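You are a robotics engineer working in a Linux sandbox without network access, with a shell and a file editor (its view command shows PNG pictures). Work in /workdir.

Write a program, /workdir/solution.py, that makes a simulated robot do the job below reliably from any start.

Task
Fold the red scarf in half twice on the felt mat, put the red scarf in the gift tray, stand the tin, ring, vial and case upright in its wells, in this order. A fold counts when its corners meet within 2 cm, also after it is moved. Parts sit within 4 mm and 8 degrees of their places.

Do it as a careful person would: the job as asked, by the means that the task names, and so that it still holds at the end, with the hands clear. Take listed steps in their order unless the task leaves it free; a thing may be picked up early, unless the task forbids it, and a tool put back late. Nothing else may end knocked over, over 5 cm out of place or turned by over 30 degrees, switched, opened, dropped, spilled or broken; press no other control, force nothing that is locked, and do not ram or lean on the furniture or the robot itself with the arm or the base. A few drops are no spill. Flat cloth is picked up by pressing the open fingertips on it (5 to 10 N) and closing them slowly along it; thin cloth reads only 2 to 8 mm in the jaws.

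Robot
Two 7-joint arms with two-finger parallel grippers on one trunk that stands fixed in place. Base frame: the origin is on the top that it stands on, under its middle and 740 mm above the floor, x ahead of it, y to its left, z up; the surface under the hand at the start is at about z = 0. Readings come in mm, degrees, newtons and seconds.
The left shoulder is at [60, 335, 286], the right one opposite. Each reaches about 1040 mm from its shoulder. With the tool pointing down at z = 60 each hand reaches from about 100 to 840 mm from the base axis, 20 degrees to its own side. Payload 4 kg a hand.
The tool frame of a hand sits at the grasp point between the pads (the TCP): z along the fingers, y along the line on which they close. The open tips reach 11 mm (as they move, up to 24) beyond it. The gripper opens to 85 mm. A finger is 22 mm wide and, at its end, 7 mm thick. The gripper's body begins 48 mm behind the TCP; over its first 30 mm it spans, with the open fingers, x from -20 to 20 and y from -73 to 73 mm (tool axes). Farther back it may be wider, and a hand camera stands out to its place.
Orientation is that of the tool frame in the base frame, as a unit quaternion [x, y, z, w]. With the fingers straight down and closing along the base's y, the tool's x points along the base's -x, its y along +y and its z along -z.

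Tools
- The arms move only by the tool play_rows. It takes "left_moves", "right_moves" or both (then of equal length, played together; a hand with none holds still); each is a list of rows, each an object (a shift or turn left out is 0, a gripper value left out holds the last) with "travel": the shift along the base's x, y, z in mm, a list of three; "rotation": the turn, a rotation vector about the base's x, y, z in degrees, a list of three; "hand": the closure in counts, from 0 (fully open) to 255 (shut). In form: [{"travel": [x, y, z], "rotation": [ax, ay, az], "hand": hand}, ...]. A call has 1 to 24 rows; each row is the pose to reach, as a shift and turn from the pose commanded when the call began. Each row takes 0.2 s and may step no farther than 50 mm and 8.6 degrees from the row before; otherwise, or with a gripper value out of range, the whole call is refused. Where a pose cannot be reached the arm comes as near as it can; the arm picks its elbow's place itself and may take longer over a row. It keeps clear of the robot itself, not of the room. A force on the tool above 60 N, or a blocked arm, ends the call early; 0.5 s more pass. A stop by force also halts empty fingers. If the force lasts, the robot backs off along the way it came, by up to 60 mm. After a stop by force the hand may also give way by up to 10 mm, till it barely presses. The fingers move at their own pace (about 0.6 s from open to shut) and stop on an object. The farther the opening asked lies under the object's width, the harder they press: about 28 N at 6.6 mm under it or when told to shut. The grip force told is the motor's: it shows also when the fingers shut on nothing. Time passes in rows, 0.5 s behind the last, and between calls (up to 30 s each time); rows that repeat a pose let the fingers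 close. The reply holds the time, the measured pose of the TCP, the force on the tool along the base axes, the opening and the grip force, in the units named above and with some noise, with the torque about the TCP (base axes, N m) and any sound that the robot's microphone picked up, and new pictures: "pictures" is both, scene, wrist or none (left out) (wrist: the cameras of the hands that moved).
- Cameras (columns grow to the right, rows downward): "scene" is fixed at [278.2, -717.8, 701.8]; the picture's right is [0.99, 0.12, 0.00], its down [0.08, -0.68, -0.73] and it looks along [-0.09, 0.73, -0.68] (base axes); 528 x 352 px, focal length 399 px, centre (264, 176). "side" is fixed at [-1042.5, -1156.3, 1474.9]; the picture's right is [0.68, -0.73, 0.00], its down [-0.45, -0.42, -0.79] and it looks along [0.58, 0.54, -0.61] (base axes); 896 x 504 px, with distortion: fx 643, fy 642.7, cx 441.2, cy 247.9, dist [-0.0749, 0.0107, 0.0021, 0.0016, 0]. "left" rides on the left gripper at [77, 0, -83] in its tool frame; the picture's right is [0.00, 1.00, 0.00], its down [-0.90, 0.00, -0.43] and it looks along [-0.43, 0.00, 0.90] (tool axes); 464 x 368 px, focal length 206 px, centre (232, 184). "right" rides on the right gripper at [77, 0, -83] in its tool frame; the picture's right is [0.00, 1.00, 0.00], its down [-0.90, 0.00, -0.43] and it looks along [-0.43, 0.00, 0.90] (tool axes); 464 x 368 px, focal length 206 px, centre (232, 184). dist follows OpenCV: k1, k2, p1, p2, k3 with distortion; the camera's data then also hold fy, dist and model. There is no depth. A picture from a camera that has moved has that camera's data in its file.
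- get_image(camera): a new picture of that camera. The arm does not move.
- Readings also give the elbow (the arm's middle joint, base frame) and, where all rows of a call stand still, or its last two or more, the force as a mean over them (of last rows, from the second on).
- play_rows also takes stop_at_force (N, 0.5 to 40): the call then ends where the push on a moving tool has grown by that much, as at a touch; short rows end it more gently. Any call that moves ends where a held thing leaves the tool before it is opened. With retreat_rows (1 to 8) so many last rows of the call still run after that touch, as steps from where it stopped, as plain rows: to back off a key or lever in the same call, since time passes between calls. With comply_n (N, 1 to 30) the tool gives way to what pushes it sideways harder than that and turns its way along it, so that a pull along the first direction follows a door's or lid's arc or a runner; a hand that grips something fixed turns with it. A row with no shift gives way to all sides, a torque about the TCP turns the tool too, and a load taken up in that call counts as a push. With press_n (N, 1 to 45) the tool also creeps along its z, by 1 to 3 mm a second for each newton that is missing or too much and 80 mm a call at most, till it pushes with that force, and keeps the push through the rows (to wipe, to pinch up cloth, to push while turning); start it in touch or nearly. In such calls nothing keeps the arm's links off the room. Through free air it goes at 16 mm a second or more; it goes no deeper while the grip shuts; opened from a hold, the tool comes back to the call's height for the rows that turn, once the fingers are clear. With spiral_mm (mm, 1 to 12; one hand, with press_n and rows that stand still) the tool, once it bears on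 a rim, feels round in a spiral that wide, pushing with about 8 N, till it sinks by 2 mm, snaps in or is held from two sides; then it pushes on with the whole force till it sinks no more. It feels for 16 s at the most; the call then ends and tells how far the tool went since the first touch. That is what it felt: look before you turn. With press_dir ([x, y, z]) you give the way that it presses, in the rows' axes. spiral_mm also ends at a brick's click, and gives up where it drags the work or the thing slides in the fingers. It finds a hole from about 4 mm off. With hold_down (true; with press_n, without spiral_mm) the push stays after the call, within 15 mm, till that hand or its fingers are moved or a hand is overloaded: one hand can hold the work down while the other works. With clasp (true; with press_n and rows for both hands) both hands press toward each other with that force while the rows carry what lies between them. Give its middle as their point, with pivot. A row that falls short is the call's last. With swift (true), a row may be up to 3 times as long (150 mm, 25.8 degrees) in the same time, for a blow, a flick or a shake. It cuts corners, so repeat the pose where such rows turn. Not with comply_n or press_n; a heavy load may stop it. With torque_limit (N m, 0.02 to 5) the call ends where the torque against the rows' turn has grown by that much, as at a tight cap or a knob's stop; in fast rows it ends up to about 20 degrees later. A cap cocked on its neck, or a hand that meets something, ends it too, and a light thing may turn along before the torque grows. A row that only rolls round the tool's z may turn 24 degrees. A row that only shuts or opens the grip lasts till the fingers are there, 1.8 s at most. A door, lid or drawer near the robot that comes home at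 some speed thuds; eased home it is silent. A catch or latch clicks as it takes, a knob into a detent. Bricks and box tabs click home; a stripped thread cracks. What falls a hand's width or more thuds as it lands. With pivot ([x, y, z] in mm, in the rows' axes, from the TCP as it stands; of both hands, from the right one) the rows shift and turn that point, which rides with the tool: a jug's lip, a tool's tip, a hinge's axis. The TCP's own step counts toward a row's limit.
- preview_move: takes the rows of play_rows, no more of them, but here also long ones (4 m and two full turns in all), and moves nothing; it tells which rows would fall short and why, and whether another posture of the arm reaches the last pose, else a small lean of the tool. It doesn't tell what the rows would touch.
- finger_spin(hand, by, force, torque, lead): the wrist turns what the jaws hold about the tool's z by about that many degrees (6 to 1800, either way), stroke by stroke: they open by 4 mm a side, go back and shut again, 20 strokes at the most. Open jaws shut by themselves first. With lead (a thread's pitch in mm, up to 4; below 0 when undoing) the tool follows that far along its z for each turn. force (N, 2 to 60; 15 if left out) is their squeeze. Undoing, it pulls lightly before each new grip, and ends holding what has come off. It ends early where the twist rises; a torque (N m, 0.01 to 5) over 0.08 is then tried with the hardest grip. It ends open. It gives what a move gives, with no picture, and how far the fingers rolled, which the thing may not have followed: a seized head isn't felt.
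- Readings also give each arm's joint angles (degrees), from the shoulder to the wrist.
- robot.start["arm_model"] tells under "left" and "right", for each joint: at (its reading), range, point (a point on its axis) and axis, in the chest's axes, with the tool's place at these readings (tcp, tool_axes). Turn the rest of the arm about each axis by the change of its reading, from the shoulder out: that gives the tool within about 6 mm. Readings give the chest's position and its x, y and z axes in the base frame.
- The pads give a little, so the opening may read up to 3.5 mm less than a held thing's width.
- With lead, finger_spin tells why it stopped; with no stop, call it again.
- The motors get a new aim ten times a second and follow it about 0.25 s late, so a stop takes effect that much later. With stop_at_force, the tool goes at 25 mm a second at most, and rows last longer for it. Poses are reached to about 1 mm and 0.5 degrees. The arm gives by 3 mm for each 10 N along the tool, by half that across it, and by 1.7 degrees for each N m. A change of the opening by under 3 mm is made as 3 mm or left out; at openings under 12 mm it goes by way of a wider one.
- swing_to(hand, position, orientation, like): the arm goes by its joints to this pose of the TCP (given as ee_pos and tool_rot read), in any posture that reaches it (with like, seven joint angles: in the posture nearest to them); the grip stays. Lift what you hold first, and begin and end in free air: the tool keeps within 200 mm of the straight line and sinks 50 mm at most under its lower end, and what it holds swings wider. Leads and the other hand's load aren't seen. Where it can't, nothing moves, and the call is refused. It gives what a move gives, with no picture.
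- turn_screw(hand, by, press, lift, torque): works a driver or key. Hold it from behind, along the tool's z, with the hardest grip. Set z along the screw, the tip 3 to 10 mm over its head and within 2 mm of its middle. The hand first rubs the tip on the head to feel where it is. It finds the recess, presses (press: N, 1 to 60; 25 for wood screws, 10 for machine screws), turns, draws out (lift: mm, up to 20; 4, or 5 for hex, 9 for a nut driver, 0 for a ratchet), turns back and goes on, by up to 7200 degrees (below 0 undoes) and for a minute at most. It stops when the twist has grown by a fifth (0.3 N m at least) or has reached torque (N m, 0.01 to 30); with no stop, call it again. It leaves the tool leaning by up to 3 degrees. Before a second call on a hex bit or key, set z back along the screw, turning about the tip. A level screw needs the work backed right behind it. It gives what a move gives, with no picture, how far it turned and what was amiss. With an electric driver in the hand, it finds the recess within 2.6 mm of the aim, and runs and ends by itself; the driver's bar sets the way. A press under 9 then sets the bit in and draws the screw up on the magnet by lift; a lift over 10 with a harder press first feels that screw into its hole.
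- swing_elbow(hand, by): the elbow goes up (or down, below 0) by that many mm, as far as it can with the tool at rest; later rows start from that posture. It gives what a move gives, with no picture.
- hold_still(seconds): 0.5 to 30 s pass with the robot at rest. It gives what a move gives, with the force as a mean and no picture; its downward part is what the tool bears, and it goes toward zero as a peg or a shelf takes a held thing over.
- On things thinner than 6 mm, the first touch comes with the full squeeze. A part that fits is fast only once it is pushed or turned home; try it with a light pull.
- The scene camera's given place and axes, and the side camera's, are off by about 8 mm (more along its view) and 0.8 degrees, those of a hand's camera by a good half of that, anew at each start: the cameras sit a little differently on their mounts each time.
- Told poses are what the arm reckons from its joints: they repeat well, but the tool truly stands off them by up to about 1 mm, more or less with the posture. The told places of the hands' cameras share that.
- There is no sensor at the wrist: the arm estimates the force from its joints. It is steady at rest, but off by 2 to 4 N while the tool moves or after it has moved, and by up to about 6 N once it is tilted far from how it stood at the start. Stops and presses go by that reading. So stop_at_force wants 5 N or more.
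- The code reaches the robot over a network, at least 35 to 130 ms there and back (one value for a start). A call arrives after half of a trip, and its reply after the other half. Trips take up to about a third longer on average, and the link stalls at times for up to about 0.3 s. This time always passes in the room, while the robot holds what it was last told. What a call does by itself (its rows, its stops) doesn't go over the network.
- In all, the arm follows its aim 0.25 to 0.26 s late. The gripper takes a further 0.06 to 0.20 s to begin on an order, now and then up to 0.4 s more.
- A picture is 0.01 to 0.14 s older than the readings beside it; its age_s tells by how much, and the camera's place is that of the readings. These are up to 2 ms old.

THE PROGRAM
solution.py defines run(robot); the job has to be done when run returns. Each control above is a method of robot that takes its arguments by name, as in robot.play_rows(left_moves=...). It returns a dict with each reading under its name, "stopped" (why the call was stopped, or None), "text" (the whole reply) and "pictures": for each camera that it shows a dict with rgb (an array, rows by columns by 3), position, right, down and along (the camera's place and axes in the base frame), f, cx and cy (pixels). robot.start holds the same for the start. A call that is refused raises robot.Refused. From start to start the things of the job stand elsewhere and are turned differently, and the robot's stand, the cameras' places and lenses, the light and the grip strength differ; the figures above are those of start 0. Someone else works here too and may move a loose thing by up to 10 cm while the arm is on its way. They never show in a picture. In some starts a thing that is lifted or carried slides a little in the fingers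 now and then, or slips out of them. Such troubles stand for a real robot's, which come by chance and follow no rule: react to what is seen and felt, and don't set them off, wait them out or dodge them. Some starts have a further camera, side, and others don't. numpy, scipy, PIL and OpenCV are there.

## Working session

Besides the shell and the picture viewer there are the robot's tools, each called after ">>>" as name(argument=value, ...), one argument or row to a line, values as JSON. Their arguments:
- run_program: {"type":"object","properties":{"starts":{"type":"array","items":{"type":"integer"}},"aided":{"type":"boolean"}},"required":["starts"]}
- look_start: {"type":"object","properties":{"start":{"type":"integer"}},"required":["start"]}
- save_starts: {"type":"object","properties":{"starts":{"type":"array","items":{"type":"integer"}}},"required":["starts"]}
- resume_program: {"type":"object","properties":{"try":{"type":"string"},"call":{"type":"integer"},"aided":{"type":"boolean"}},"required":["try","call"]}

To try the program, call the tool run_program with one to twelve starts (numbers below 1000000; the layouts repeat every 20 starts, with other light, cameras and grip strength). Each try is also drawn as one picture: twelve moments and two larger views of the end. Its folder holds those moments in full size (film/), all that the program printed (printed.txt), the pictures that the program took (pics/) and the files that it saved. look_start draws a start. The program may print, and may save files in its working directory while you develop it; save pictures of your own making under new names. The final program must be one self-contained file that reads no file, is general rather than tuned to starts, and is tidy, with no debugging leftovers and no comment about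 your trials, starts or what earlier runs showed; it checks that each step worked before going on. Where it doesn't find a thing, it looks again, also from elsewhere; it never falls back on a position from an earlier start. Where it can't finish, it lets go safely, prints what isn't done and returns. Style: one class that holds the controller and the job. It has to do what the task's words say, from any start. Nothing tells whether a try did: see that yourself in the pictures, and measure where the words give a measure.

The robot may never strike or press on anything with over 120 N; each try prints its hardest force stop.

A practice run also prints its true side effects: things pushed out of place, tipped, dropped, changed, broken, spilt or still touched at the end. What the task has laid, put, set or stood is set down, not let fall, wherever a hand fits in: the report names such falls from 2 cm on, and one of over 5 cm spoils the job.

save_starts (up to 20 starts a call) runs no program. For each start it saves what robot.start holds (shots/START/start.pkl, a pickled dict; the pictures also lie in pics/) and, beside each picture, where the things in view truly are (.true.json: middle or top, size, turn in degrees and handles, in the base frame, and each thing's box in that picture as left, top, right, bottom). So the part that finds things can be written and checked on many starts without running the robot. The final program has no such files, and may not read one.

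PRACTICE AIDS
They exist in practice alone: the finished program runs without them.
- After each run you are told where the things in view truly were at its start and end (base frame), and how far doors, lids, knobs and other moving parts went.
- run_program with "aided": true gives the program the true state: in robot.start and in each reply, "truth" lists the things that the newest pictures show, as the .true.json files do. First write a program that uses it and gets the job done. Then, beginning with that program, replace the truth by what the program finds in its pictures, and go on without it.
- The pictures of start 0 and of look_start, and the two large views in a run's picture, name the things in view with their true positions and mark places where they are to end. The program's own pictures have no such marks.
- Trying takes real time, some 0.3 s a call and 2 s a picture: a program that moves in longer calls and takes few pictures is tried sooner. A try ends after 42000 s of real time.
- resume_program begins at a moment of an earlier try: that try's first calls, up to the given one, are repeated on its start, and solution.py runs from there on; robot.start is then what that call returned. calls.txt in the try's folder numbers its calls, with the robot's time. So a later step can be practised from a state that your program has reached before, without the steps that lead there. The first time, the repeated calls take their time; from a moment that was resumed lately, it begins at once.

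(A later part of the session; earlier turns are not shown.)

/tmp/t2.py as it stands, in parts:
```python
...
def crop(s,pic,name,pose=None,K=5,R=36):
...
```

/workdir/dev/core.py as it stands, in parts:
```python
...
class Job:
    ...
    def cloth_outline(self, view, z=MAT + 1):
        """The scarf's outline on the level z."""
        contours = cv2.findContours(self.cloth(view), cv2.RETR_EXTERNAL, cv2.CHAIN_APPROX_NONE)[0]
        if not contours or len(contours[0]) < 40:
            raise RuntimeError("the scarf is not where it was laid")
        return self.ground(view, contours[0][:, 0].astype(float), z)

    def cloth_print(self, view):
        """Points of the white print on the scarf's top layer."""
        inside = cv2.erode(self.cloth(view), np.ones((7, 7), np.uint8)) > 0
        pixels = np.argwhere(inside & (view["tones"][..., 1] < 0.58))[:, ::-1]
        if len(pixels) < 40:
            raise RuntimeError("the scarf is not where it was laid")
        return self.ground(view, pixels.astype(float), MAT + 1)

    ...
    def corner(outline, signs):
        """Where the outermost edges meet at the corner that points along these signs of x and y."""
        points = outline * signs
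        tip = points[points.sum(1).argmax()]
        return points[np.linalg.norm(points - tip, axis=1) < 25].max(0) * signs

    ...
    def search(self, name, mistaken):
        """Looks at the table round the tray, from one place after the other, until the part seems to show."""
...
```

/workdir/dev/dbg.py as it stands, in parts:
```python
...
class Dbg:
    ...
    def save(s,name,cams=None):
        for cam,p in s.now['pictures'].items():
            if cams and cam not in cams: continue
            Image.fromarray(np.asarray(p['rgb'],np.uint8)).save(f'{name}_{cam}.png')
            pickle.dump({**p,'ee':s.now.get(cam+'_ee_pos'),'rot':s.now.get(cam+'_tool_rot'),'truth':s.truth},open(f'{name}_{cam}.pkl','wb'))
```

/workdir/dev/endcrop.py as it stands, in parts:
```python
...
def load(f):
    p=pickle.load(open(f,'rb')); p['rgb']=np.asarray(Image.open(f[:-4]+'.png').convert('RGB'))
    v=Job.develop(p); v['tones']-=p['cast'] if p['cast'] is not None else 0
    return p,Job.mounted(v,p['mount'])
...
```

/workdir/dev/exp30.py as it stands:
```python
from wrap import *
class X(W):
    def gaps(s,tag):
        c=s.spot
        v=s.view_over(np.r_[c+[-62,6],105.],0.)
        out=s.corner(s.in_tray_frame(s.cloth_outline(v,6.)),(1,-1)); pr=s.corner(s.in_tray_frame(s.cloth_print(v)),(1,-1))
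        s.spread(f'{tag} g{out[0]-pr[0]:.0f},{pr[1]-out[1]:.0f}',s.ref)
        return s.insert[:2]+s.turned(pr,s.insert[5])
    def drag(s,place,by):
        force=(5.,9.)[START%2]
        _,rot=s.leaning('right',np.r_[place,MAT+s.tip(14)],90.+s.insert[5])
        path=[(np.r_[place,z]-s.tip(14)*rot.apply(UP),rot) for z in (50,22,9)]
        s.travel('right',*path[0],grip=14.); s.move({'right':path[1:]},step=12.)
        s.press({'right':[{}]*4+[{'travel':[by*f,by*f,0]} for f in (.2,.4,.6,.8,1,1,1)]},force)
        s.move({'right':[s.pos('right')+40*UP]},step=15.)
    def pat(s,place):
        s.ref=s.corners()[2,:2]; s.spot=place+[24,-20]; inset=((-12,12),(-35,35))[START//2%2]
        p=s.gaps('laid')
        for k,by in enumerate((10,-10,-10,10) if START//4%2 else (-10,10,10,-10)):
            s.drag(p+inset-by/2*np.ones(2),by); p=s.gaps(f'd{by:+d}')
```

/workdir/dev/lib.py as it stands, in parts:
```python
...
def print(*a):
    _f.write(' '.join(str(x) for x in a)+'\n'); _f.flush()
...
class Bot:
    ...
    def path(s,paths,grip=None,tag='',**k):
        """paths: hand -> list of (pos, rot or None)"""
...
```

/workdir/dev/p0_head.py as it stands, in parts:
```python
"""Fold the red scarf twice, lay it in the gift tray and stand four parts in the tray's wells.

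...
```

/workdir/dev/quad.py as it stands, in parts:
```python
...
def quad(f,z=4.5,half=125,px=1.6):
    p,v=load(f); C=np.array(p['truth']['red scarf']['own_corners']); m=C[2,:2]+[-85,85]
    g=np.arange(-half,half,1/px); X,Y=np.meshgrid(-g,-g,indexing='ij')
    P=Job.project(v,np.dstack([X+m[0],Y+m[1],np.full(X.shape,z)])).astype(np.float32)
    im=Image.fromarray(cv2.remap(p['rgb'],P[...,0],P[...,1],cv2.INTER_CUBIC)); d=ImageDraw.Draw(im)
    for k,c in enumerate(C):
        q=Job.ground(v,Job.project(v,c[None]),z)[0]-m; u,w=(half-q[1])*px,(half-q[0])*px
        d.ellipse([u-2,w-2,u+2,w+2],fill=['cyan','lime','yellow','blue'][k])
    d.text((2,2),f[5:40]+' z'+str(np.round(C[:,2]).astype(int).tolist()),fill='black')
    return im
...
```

```bash
cd /workdir; cat > ridge.py <<'E'
import sys,glob,re,json,numpy as np
R={'left':[],'right':[]}
for r in sys.argv[1:]:
  for f in sorted(glob.glob(f'runs/{r}_start*/log.txt')):
    st=int(re.findall(r'start(\d+)',f)[0]); S=None; est={}; rid={}; P=[]; d={}
    for l in open(f):
        m=re.search(r' S(\[\[.*?\]\])',l)
        if m and S is None: S=np.array(json.loads(m.group(1)))[:,:2].mean(0)
        w=l.split()
        if l.startswith('R scarf'): est[w[2]]=np.array(json.loads(w[3]))
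        if l.startswith('R var'): s=float(w[2])
        if l.startswith('R ridge'): rid.setdefault(w[2],[]).append(float(w[3]))
        if l.startswith('R lay1'): d={'left':w[4],'right':w[5]}
        if re.match(r'\[\d+ (pinch|squeeze)',l) and len(P)<4: P.append({h:(json.loads(p),json.loads(F),float(ww)) for h,p,F,ww in re.findall(r' ([lr])(\[[^\]]*\]) F(\S+) w(\S+)',l)})
    for h in rid:
        k=[p[h[0]] for p in P if h[0] in p]
        R[h].append((rid[h][0],f'{r}_{st} L{st%20} s{s:.0f} ridge{rid[h]} err{np.round(est[h]-[*S,0],1).tolist()} lay{d.get(h)} '+' '.join(f'x{p[0]-S[0]:.1f}z{p[2]:.0f}F{F}w{w:.0f}'.replace(' ','') for p,F,w in k[2:4]),[rid[h][0],est[h][0]-S[0],est[h][1]-S[1],s,k[-1][0][0]-S[0],k[-1][2]]))
for h in R:
    A=sorted(R[h],key=lambda r:r[0]); print(h,len(A))
    for r in A[:9]+A[-4:]: print(' ',r[1])
    M=np.array([r[2] for r in A]); print(' mean',M.mean(0).round(2),'sd',M.std(0).round(2),'corr',np.corrcoef(M.T)[0].round(2))
E
python3 ridge.py 215 216 217 218 220 221
```

```text
left 72
  216_273 L13 s27 ridge[3.5] err[-0.2, 0.2, 0.1] lay[-3,0] x-1.7z28F[-6,2,38]w17 x-2.0z28F[-2,0,8]w14
  220_1028 L8 s25 ridge[3.9] err[-2.0, 0.3, 0.0] lay[-5,3] x1.5z27F[-2,-2,33]w16 x0.7z28F[1,1,8]w15
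  215_248 L8 s28 ridge[4.3] err[-0.5, 0.2, -0.0] lay[-3,3] x0.1z28F[-6,-2,38]w17 x-0.9z28F[-1,0,7]w15
  216_279 L19 s25 ridge[4.4] err[0.7, 0.1, 0.2] lay[0,3] x-0.6z28F[-4,0,33]w16 x-1.2z28F[-1,-1,7]w15
  221_324 L4 s19 ridge[4.4] err[-0.1, -0.3, 0.0] lay[-2,-1] x0.2z28F[-6,-1,28]w15 x-0.1z28F[-1,-1,9]w15
  216_271 L11 s28 ridge[4.5] err[-0.5, -0.2, -0.0] lay[0,4] x0.9z28F[-3,2,40]w16 x-0.5z28F[2,0,8]w15
  218_298 L18 s32 ridge[4.6] err[-0.2, 0.5, -0.0] lay[-5,2] x0.8z28F[-5,-3,43]w18 x-0.2z28F[0,1,9]w15
  220_1026 L6 s34 ridge[4.7] err[-1.6, 1.1, 0.1] lay[-2,1] x-0.9z28F[-4,5,40]w17 x-1.6z28F[0,0,8]w15
  215_258 L18 s18 ridge[4.8] err[1.0, 0.0, 0.1] lay[0,4] x2.9z28F[-1,-2,22]w16 x1.7z29F[-1,-1,9]w15
  221_1020 L0 s19 ridge[8.8] err[1.5, -0.2, 0.2] lay[-3,4] x1.5z28F[-4,-1,28]w18 x1.0z28F[0,1,8]w16
  220_1023 L3 s17 ridge[9.4] err[-0.8, 0.1, -0.1] lay[-2,5] x0.2z28F[-4,-1,24]w16 x0.6z28F[0,0,8]w14
  218_315 L15 s35 ridge[14.1] err[0.1, 0.1, 0.0] lay[-6,4] x1.1z28F[-5,3,42]w17 x0.6z28F[1,0,7]w15
  215_255 L15 s20 ridge[18.7] err[-0.4, 0.1, -0.0] lay[-3,1] x2.3z28F[-1,2,23]w9 x1.9z28F[0,0,8]w15
 mean [ 6.51 -0.13  0.04 24.81  0.4  14.58] sd [2.06 0.69 0.56 6.12 1.18 0.98] corr [ 1.    0.14 -0.06 -0.15  0.36  0.16]
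right 72
  218_301 L1 s24 ridge[0.9, 16.4] err[0.8, 0.3, 0.1] lay[4,1] x3.4z28F[-3,-7,30]w17 x2.3z28F[0,1,8]w15
  220_329 L9 s17 ridge[2.1, 2.2, 3.7] err[-1.5, -0.6, 0.1] lay[-4,0] x-1.6z28F[-2,-1,23]w16 x-0.2z28F[3,3,8]w15
  221_349 L9 s33 ridge[2.1, 4.3] err[-0.3, -0.1, -0.1] lay[-1,3] x-0.2z28F[-4,-2,42]w17 x-0.7z28F[0,-1,6]w15
  216_276 L16 s18 ridge[2.3, 1.6, 9.6] err[-0.1, 0.2, 0.1] lay[0,5] x1.1z28F[-4,-3,22]w16 x0.9z28F[-2,1,8]w14
  221_329 L9 s17 ridge[2.8] err[-1.3, -0.3, -0.0] lay[-12,-1] x-2.1z28F[-4,0,25]w14 x-2.2z28F[-1,0,8]w14
  218_300 L0 s14 ridge[2.9] err[-0.4, 0.0, 0.0] lay[-3,0] x0.5z28F[-1,-3,19]w16 x0.0z29F[0,1,9]w15
  218_303 L3 s17 ridge[3.0] err[-1.7, -0.9, 0.1] lay[1,4] x0.2z28F[-1,-2,21]w6 x0.4z28F[2,2,8]w13
  215_262 L2 s16 ridge[3.4] err[-0.7, -0.3, -0.1] lay[-2,4] x-0.9z28F[-4,-5,23]w16 x-0.3z28F[-1,-2,8]w14
  218_307 L7 s20 ridge[3.7] err[0.1, 0.6, 0.1] lay[-9,2] x1.8z29F[-2,-3,26]w9 x1.9z28F[2,3,9]w12
  221_369 L9 s29 ridge[7.3] err[0.1, -0.2, -0.0] lay[-5,1] x-0.1z28F[-3,-1,38]w16 x-0.3z28F[1,-2,8]w15
  218_272 L12 s18 ridge[7.5] err[-1.4, 0.4, 0.1] lay[-7,0] x-0.8z28F[-4,0,24]w18 x-1.2z28F[-1,1,6]w16
  220_339 L19 s27 ridge[7.7] err[0.3, 0.5, -0.0] lay[-1,1] x1.3z28F[-4,-3,38]w17 x1.6z28F[0,-1,7]w15
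  216_272 L12 s17 ridge[8.0] err[-1.1, 0.6, 0.0] lay[-10,6] x-1.0z28F[-5,0,24]w17 x-1.2z28F[-2,2,7]w16
 mean [ 5.33 -0.28  0.05 24.81  0.67 14.57] sd [1.41 0.72 0.67 6.12 1.17 0.76] corr [1.   0.1  0.05 0.24 0.03 0.16]
```

```bash
cd /workdir; cat > /tmp/rv.py <<'E'
import sys; sys.path.insert(0,'/workdir/dev')
from endcrop import *
fs=[]
for d in sys.argv[1:]: fs+=sorted(glob.glob(f'runs/{d}/v*ridge_right.png'))
W=Image.new('RGB',(300*5,270*((len(fs)+4)//5)))
for k,f in enumerate(fs):
    im=Image.open(f).crop((182,95,282,185)).resize((300,270),Image.LANCZOS); ImageDraw.Draw(im).text((2,2),f[5:24],fill='yellow'); W.paste(im,(300*(k%5),270*(k//5)))
W.save('t1.png')
E
python3 /tmp/rv.py 220_start329 221_start349 216_start276 218_start301 221_start329 218_start300 218_start303 221_start369 221_start322
```

```text
(no output)
```

View /workdir/t1.png

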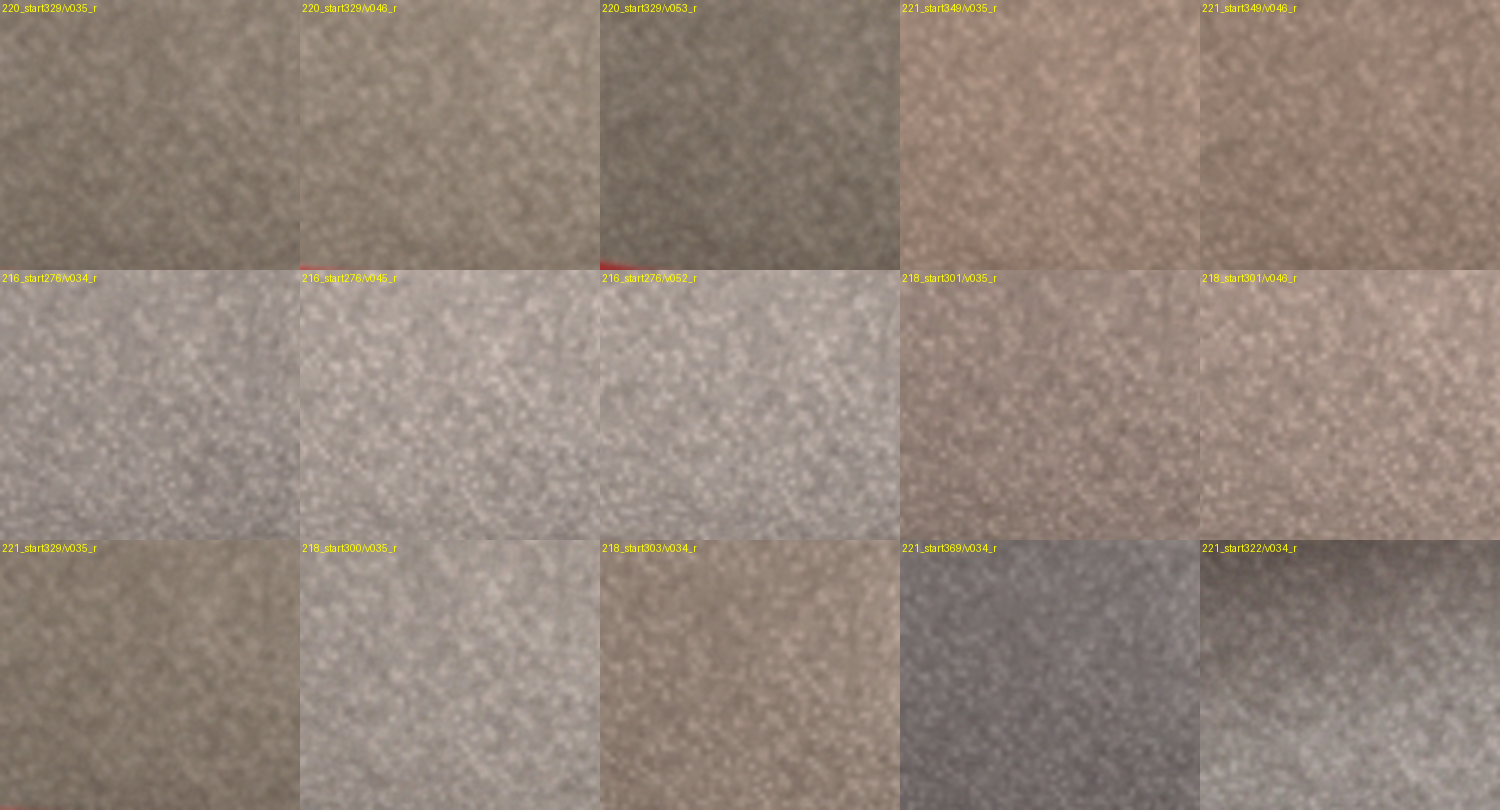

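```bash
cd /workdir; sed -i 's/(182,95,282,185)/(182,175,282,265)/' /tmp/rv.py; python3 /tmp/rv.py 220_start329 221_start349 216_start276 218_start301 221_start329 218_start300 218_start303 221_start369 221_start322
```

```text
(no output)
```

View /workdir/t1.png

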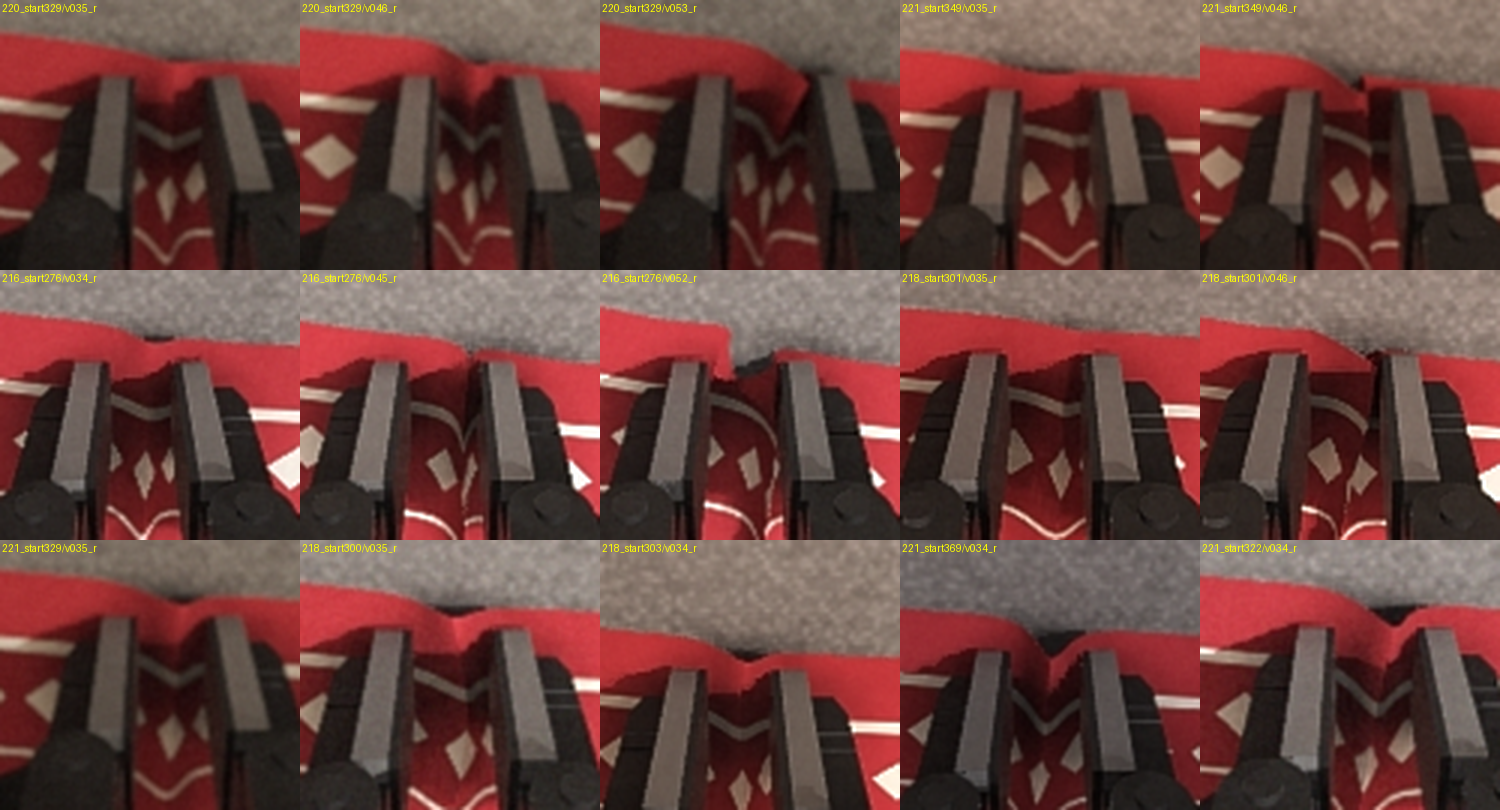

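```bash
cd /workdir; python3 - <<'E'
import glob,re
n=0;low=[]
for f in sorted(glob.glob('runs/*_start*/log.txt')):
    r=int(f.split('/')[1].split('_')[0]); rid={}; pin=''
    for l in open(f,errors='ignore'):
        w=l.split()
        if l.startswith('R ridge') and len(w)>3 and w[2] in('left','right'): rid.setdefault(w[2],[]).append(float(w[3]))
        if l.startswith('R lay1'): pin=' '.join(w[2:])
    for h,v in rid.items():
        n+=1
        if v[0]<=2.3 or len(v)>1: low.append((f.split('/')[1],h,v,pin))
print(n)
for l in low: print(*l)
E
```

```text
642
039_start1 left [0.5, 2.1, 6.7, 5.6] [[123,189],[137,-171],[150,-190],[154,170]] d [-31,19] [-13,19]
039_start1 right [0.9, 2.9] [[123,189],[137,-171],[150,-190],[154,170]] d [-31,19] [-13,19]
039_start180 right [1.2, 6.1] [[156,182],[141,-178],[143,-189],[163,171]] d [-7,11] [-2,11]
051_start260 left [1.1, 7.8] 
051_start260 right [0.6, 1.3, 2.3, 8.8] 
051_start300 left [0.9, 6.6] [[145,180],[136,-180],[134,-191],[145,168]] d [0,12] [2,11]
051_start300 right [0.3, 3.6, 8.1] [[145,180],[136,-180],[134,-191],[145,168]] d [0,12] [2,11]
051_start460 right [1.7, 3.2] [[154,182],[146,-177],[143,-187],[162,172]] d [-8,10] [3,10]
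052_start1 left [1.0, 2.7] [[154,176],[138,-184],[149,-190],[155,170]] d [-1,6] [-11,6]
052_start1 right [1.2, 2.9] [[154,176],[138,-184],[149,-190],[155,170]] d [-1,6] [-11,6]
052_start180 right [1.6, 2.6] [[147,183],[146,-177],[144,-189],[159,171]] d [-12,12] [2,12]
052_start260 left [0.8, 8.5] 
052_start260 right [0.8, 5.5] 
052_start3 left [1.6, 4.9] [[147,182],[138,-178],[151,-184],[152,177]] d [-5,5] [-13,6]
052_start3 right [-0.1, 2.2, 13.2] [[147,182],[138,-178],[151,-184],[152,177]] d [-5,5] [-13,6]
052_start300 left [2.1, 6.1] 
052_start300 right [-0.4, 1.4, 4.3] 
052_start480 right [2.3] [[149,187],[158,-173],[151,-186],[158,174]] d [-9,13] [7,13]
052_start540 left [2.4, 6.2, 11.7, 13.6] [[86,205],[128,-144],[155,-174],[111,181]] d [-25,24] [-27,30]
052_start540 right [0.8, 3.1] [[86,205],[128,-144],[155,-174],[111,181]] d [-25,24] [-27,30]
052_start560 right [1.5, 12.9] [[156,178],[121,-164],[151,-184],[157,176]] d [-1,2] [-30,20]
053_start1 left [5.6, 6.6] 
053_start180 right [0.7] 
053_start180 left [7.5, 3.1] 
053_start260 right [0.8] 
053_start260 left [8.6, 2.2] 
053_start3 right [1.2] 
053_start3 left [6.5, 1.4] 
053_start300 right [-0.3] 
053_start300 left [11.0, 1.4] 
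053_start540 right [-0.3] 
053_start540 left [6.5, 18.4] 
055_start1 right [1.4, 2.7] [[148,182],[144,-178],[157,-180],[160,180]] d [-12,2] [-13,2]
055_start260 left [0.7, 6.6] [[146,183],[150,-173],[151,-183],[149,177]] d [-3,6] [-1,10]
055_start260 right [0.8, 13.9] [[146,183],[150,-173],[151,-183],[149,177]] d [-3,6] [-1,10]
109_start58 left [2.1, 10.6] [[151,181],[148,-179],[159,-177],[142,183]] d [9,-2] [-11,-2]
173_start60 right [1.7, 13.5] [[144,183],[142,-177],[152,-183],[157,177]] d [-13,6] [-10,6]
204_start123 right [2.2, 1.1, 2.8] [160,143,153,162] d [-2,1] [-10,2]
210_start181 right [1.7, 12.9] [160,145,152,163] d [-3,1] [-7,1]
210_start183 right [2.0, 7.6] [159,145,154,160] d [-1,3] [-9,3]
211_start202 right [2.3, 1.9, 1.9] [160,150,154,158] d [2,3] [-4,3]
214_start226 right [0.7, -0.3, 5.0] [159,141,155,161] d [-2,0] [-14,0]
214_start227 right [0.5, 8.4] [149,134,167,160] d [-11,-5] [-33,-2]
214_start232 right [0.5, 6.1] [159,135,165,161] d [-2,-7] [-30,-4]
214_start233 right [0.5, 4.8] [149,130,166,157] d [-8,-6] [-36,-4]
214_start236 right [0.9, 5.6] [159,145,164,162] d [-3,-3] [-19,-3]
214_start239 right [0.8, 7.5] [160,132,167,163] d [-3,-8] [-35,-7]
214_start249 right [0.7, 1.7, 7.5] [148,144,156,150] d [-2,4] [-12,3]
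216_start276 right [2.3, 1.6, 9.6] [153,140,140,155] d [-2,5] [0,5]
218_start301 right [0.9, 16.4] [158,149,145,147] d [11,1] [4,1]
220_start329 right [2.1, 2.2, 3.7] [160,144,148,158] d [2,-1] [-4,0]
221_start349 right [2.1, 4.3] [163,146,147,164] d [-1,2] [-1,3]
```

```bash
cd /workdir; cat > ahead.py <<'E'
import sys,glob,re,json,pickle,numpy as np
sys.path.insert(0,'dev'); from endcrop import *
j=Job.__new__(Job); M=[]
for r in sys.argv[1:]:
  for d in sorted(glob.glob(f'runs/{r}_start*')):
    fs=sorted(glob.glob(d+'/v*fold_again_right.pkl')); D={}; n=0
    for l in open(d+'/log.txt'):
        m=re.search(r'^R (flip|laid|ahead).*?(\[\[.*?\]\]) z (\S+) max (\d+)',l)
        if m:
            C=np.array(json.loads(m.group(2))); C=np.c_[C-C[2],json.loads(m.group(3))]
            if m.group(1)=='ahead': D['ahead']=C; a=l.split()[2]; n+=1
            else: D.setdefault(m.group(1),C)
    if 'laid' not in D: continue
    p,v=load(fs[0]); near=j.corner(j.cloth_outline(v),(1,-1)); T=np.array(p['truth']['red scarf']['own_corners'])
    p,v=load(fs[-1]); pr=j.corner(j.cloth_print(v),(1,-1)); U=np.array(p['truth']['red scarf']['own_corners'])
    f2=sorted(glob.glob(d+'/v*crease_ends_right.pkl'))[0]; p2,v2=load(f2); pr2=j.corner(j.cloth_print(v2),(1,-1))
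    top=lambda C:((C[0]+C[3])/2)[:2]
    print(d[5:].replace('start',''),f'n{n} a{a} near-C2',np.round(near-T[2,:2]),'C2 moved',U[2,:2]-T[2,:2],'pr-near',np.round(pr-near),'after',np.round(pr2-near),'top',top(D['ahead']),top(D['flip']),top(D['laid']),'C1',D['laid'][1,:2],'z',D['laid'][0,2])
    M.append([n,*(pr-near),*(pr2-near),*top(D['ahead']),*top(D['flip']),*top(D['laid'])])
M=np.array(M); np.set_printoptions(precision=2,suppress=True,linewidth=150); print(M.mean(0)); print(M.std(0)); print(np.corrcoef(M.T)[-2:])
E
python3 ahead.py 220 221 | sed -E 's/\. /,/g; s/\.\]/]/g; s/ +/ /g'
```

```text
220_1020 n2 a2 near-C2 [ 2,-0] C2 moved [4,2] pr-near [-9,21] after [-5,22] top [3, 6.5] [4, 7.5] [0,6] C1 [16 13] z 19
220_1023 n2 a1 near-C2 [2,2] C2 moved [3,3] pr-near [-11, 21] after [-9,21] top [2,8] [2.5 8,] [-2, 6] C1 [ 8 12] z 6
220_1026 n2 a1 near-C2 [-2, 0] C2 moved [2,4] pr-near [-7,17] after [-7,17] top [5.5 1.5] [4,0] [0,1] C1 [5 9] z 6
220_1028 n2 a1 near-C2 [-2, 0] C2 moved [2,5] pr-near [-9,19] after [-5,21] top [8,6] [9.5 6,] [5.5 8,] C1 [5 9] z 5
220_1029 n1 a-0 near-C2 [-1,-1] C2 moved [3,5] pr-near [-9,17] after [-5,18] top [7.5 3,] [9, 4.5] [9,4] C1 [6 8] z 15
220_1031 n2 a1 near-C2 [-2, 0] C2 moved [3,6] pr-near [-11, 21] after [-6,21] top [0,3] [2.5 3,] [1.5 5.5] C1 [5 8] z 12
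220_329 n2 a2 near-C2 [-2,-2] C2 moved [4,5] pr-near [-11, 22] after [-11, 20] top [-2.5 3,] [-5, 0] [-13, -6] C1 [2 4] z 16
220_332 n1 a-1 near-C2 [-2, 0] C2 moved [2,6] pr-near [-7,13] after [-2,12] top [ 8,-3] [11,-2] [11, 2] C1 [6 7] z 4
220_335 n1 a2 near-C2 [-0, 1] C2 moved [3,7] pr-near [-9,21] after [-5,23] top [4.5 4.5] [6,5] [6,6] C1 [4 8] z 5
220_338 n1 a2 near-C2 [0,2] C2 moved [0,3] pr-near [-10, 22] after [-4,22] top [8.5 8.5] [13, 10.5] [11.5 11,] C1 [-3 10] z 11
220_339 n1 a1 near-C2 [0,0] C2 moved [3,7] pr-near [-11, 22] after [-6,23] top [6.5 5.5] [7.5 5.5] [4, 5.5] C1 [ 9 10] z 5
221_1020 n1 a2 near-C2 [-0,-1] C2 moved [3,4] pr-near [-9,21] after [-7,21] top [4, 5.5] [4.5 5,] [3,7] C1 [ 7 17] z 12
221_258 n2 a2 near-C2 [-1,-1] C2 moved [2,2] pr-near [-9,22] after [-8,21] top [5.5 8,] [4, 7.5] [-0.5 4,] C1 [6 9] z 19
221_259 n2 a2 near-C2 [-1, 0] C2 moved [2,7] pr-near [-10, 22] after [-8,21] top [1.5 1,] [3.5 2.5] [7, 6.5] C1 [ 9 11] z 11
221_322 n2 a1 near-C2 [ 2,-1] C2 moved [2,4] pr-near [-11, 21] after [-7,20] top [8,9] [8, 9.5] [ 3,14] C1 [4 9] z 6
221_323 n2 a0 near-C2 [1,1] C2 moved [3,6] pr-near [-11, 19] after [-4,23] top [7,7] [11, 9] [9.5 8.5] C1 [-2 3] z 5
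221_324 n2 a1 near-C2 [-1, 0] C2 moved [0,5] pr-near [-10, 21] after [-7,22] top [4.5 4.5] [5.5 6,] [6,6] C1 [-1 7] z 7
221_326 n2 a2 near-C2 [-1, 2] C2 moved [2,8] pr-near [-12, 24] after [-10, 24] top [0,4] [0,4] [-5, 1.5] C1 [0 6] z 11
221_327 n1 a-2 near-C2 [-2, 1] C2 moved [2,6] pr-near [-8,13] after [-1,15] top [ 9,-2] [12, 0] [9.5 1,] C1 [1 6] z 5
221_328 n3 a0 near-C2 [-3,-1] C2 moved [5,6] pr-near [-11, 20] after [-8,20] top [-5,-1] [-4,-1] [-7.5 -2,] C1 [0 5] z 12
221_329 n1 a1 near-C2 [-2,-1] C2 moved [-1, 3] pr-near [-7,17] after [-1,18] top [11.5 4,] [17.5 7,] [24.5 12.5] C1 [1 7] z 5
221_349 n3 a0 near-C2 [-0, 0] C2 moved [1,6] pr-near [-17, 25] after [-12, 24] top [-3, 4] [-2.5 5,] [-6, 1] C1 [ 7 12] z 16
221_369 n2 a2 near-C2 [-0,-0] C2 moved [2,5] pr-near [-9,21] after [-6,22] top [7, 5.5] [9,7] [8.5 7,] C1 [-1 4] z 9
[ 1.74 -9.91 20.05 -6.42 20.38 4.39 4.17 5.76 4.76 3.72 5.04]
[0.61 2.05 2.97 2.86 2.76 4.19 3.17 5.43 3.42 7.65 4.43]
[[-0.65 0.57 -0.53 0.86 -0.32 0.85 -0.01 0.95 0.29 1, 0.68]
 [-0.32 0.19 0.02 0.45 0.22 0.64 0.61 0.69 0.78 0.68 1, ]]
```

```bash
cd /workdir && wc -l dev/p*.py && cat solution.py
```

```text
   81 dev/p0_head.py
  187 dev/p1_motion.py
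  279 dev/p2_vision.py
  353 dev/p3_cloth.py
  272 dev/p4_parts.py
   11 dev/pin.py
 1183 total
import sys; sys.path.insert(0,'/workdir/dev')
from exp30 import *
def run(robot): X(robot).cloth_only()
```

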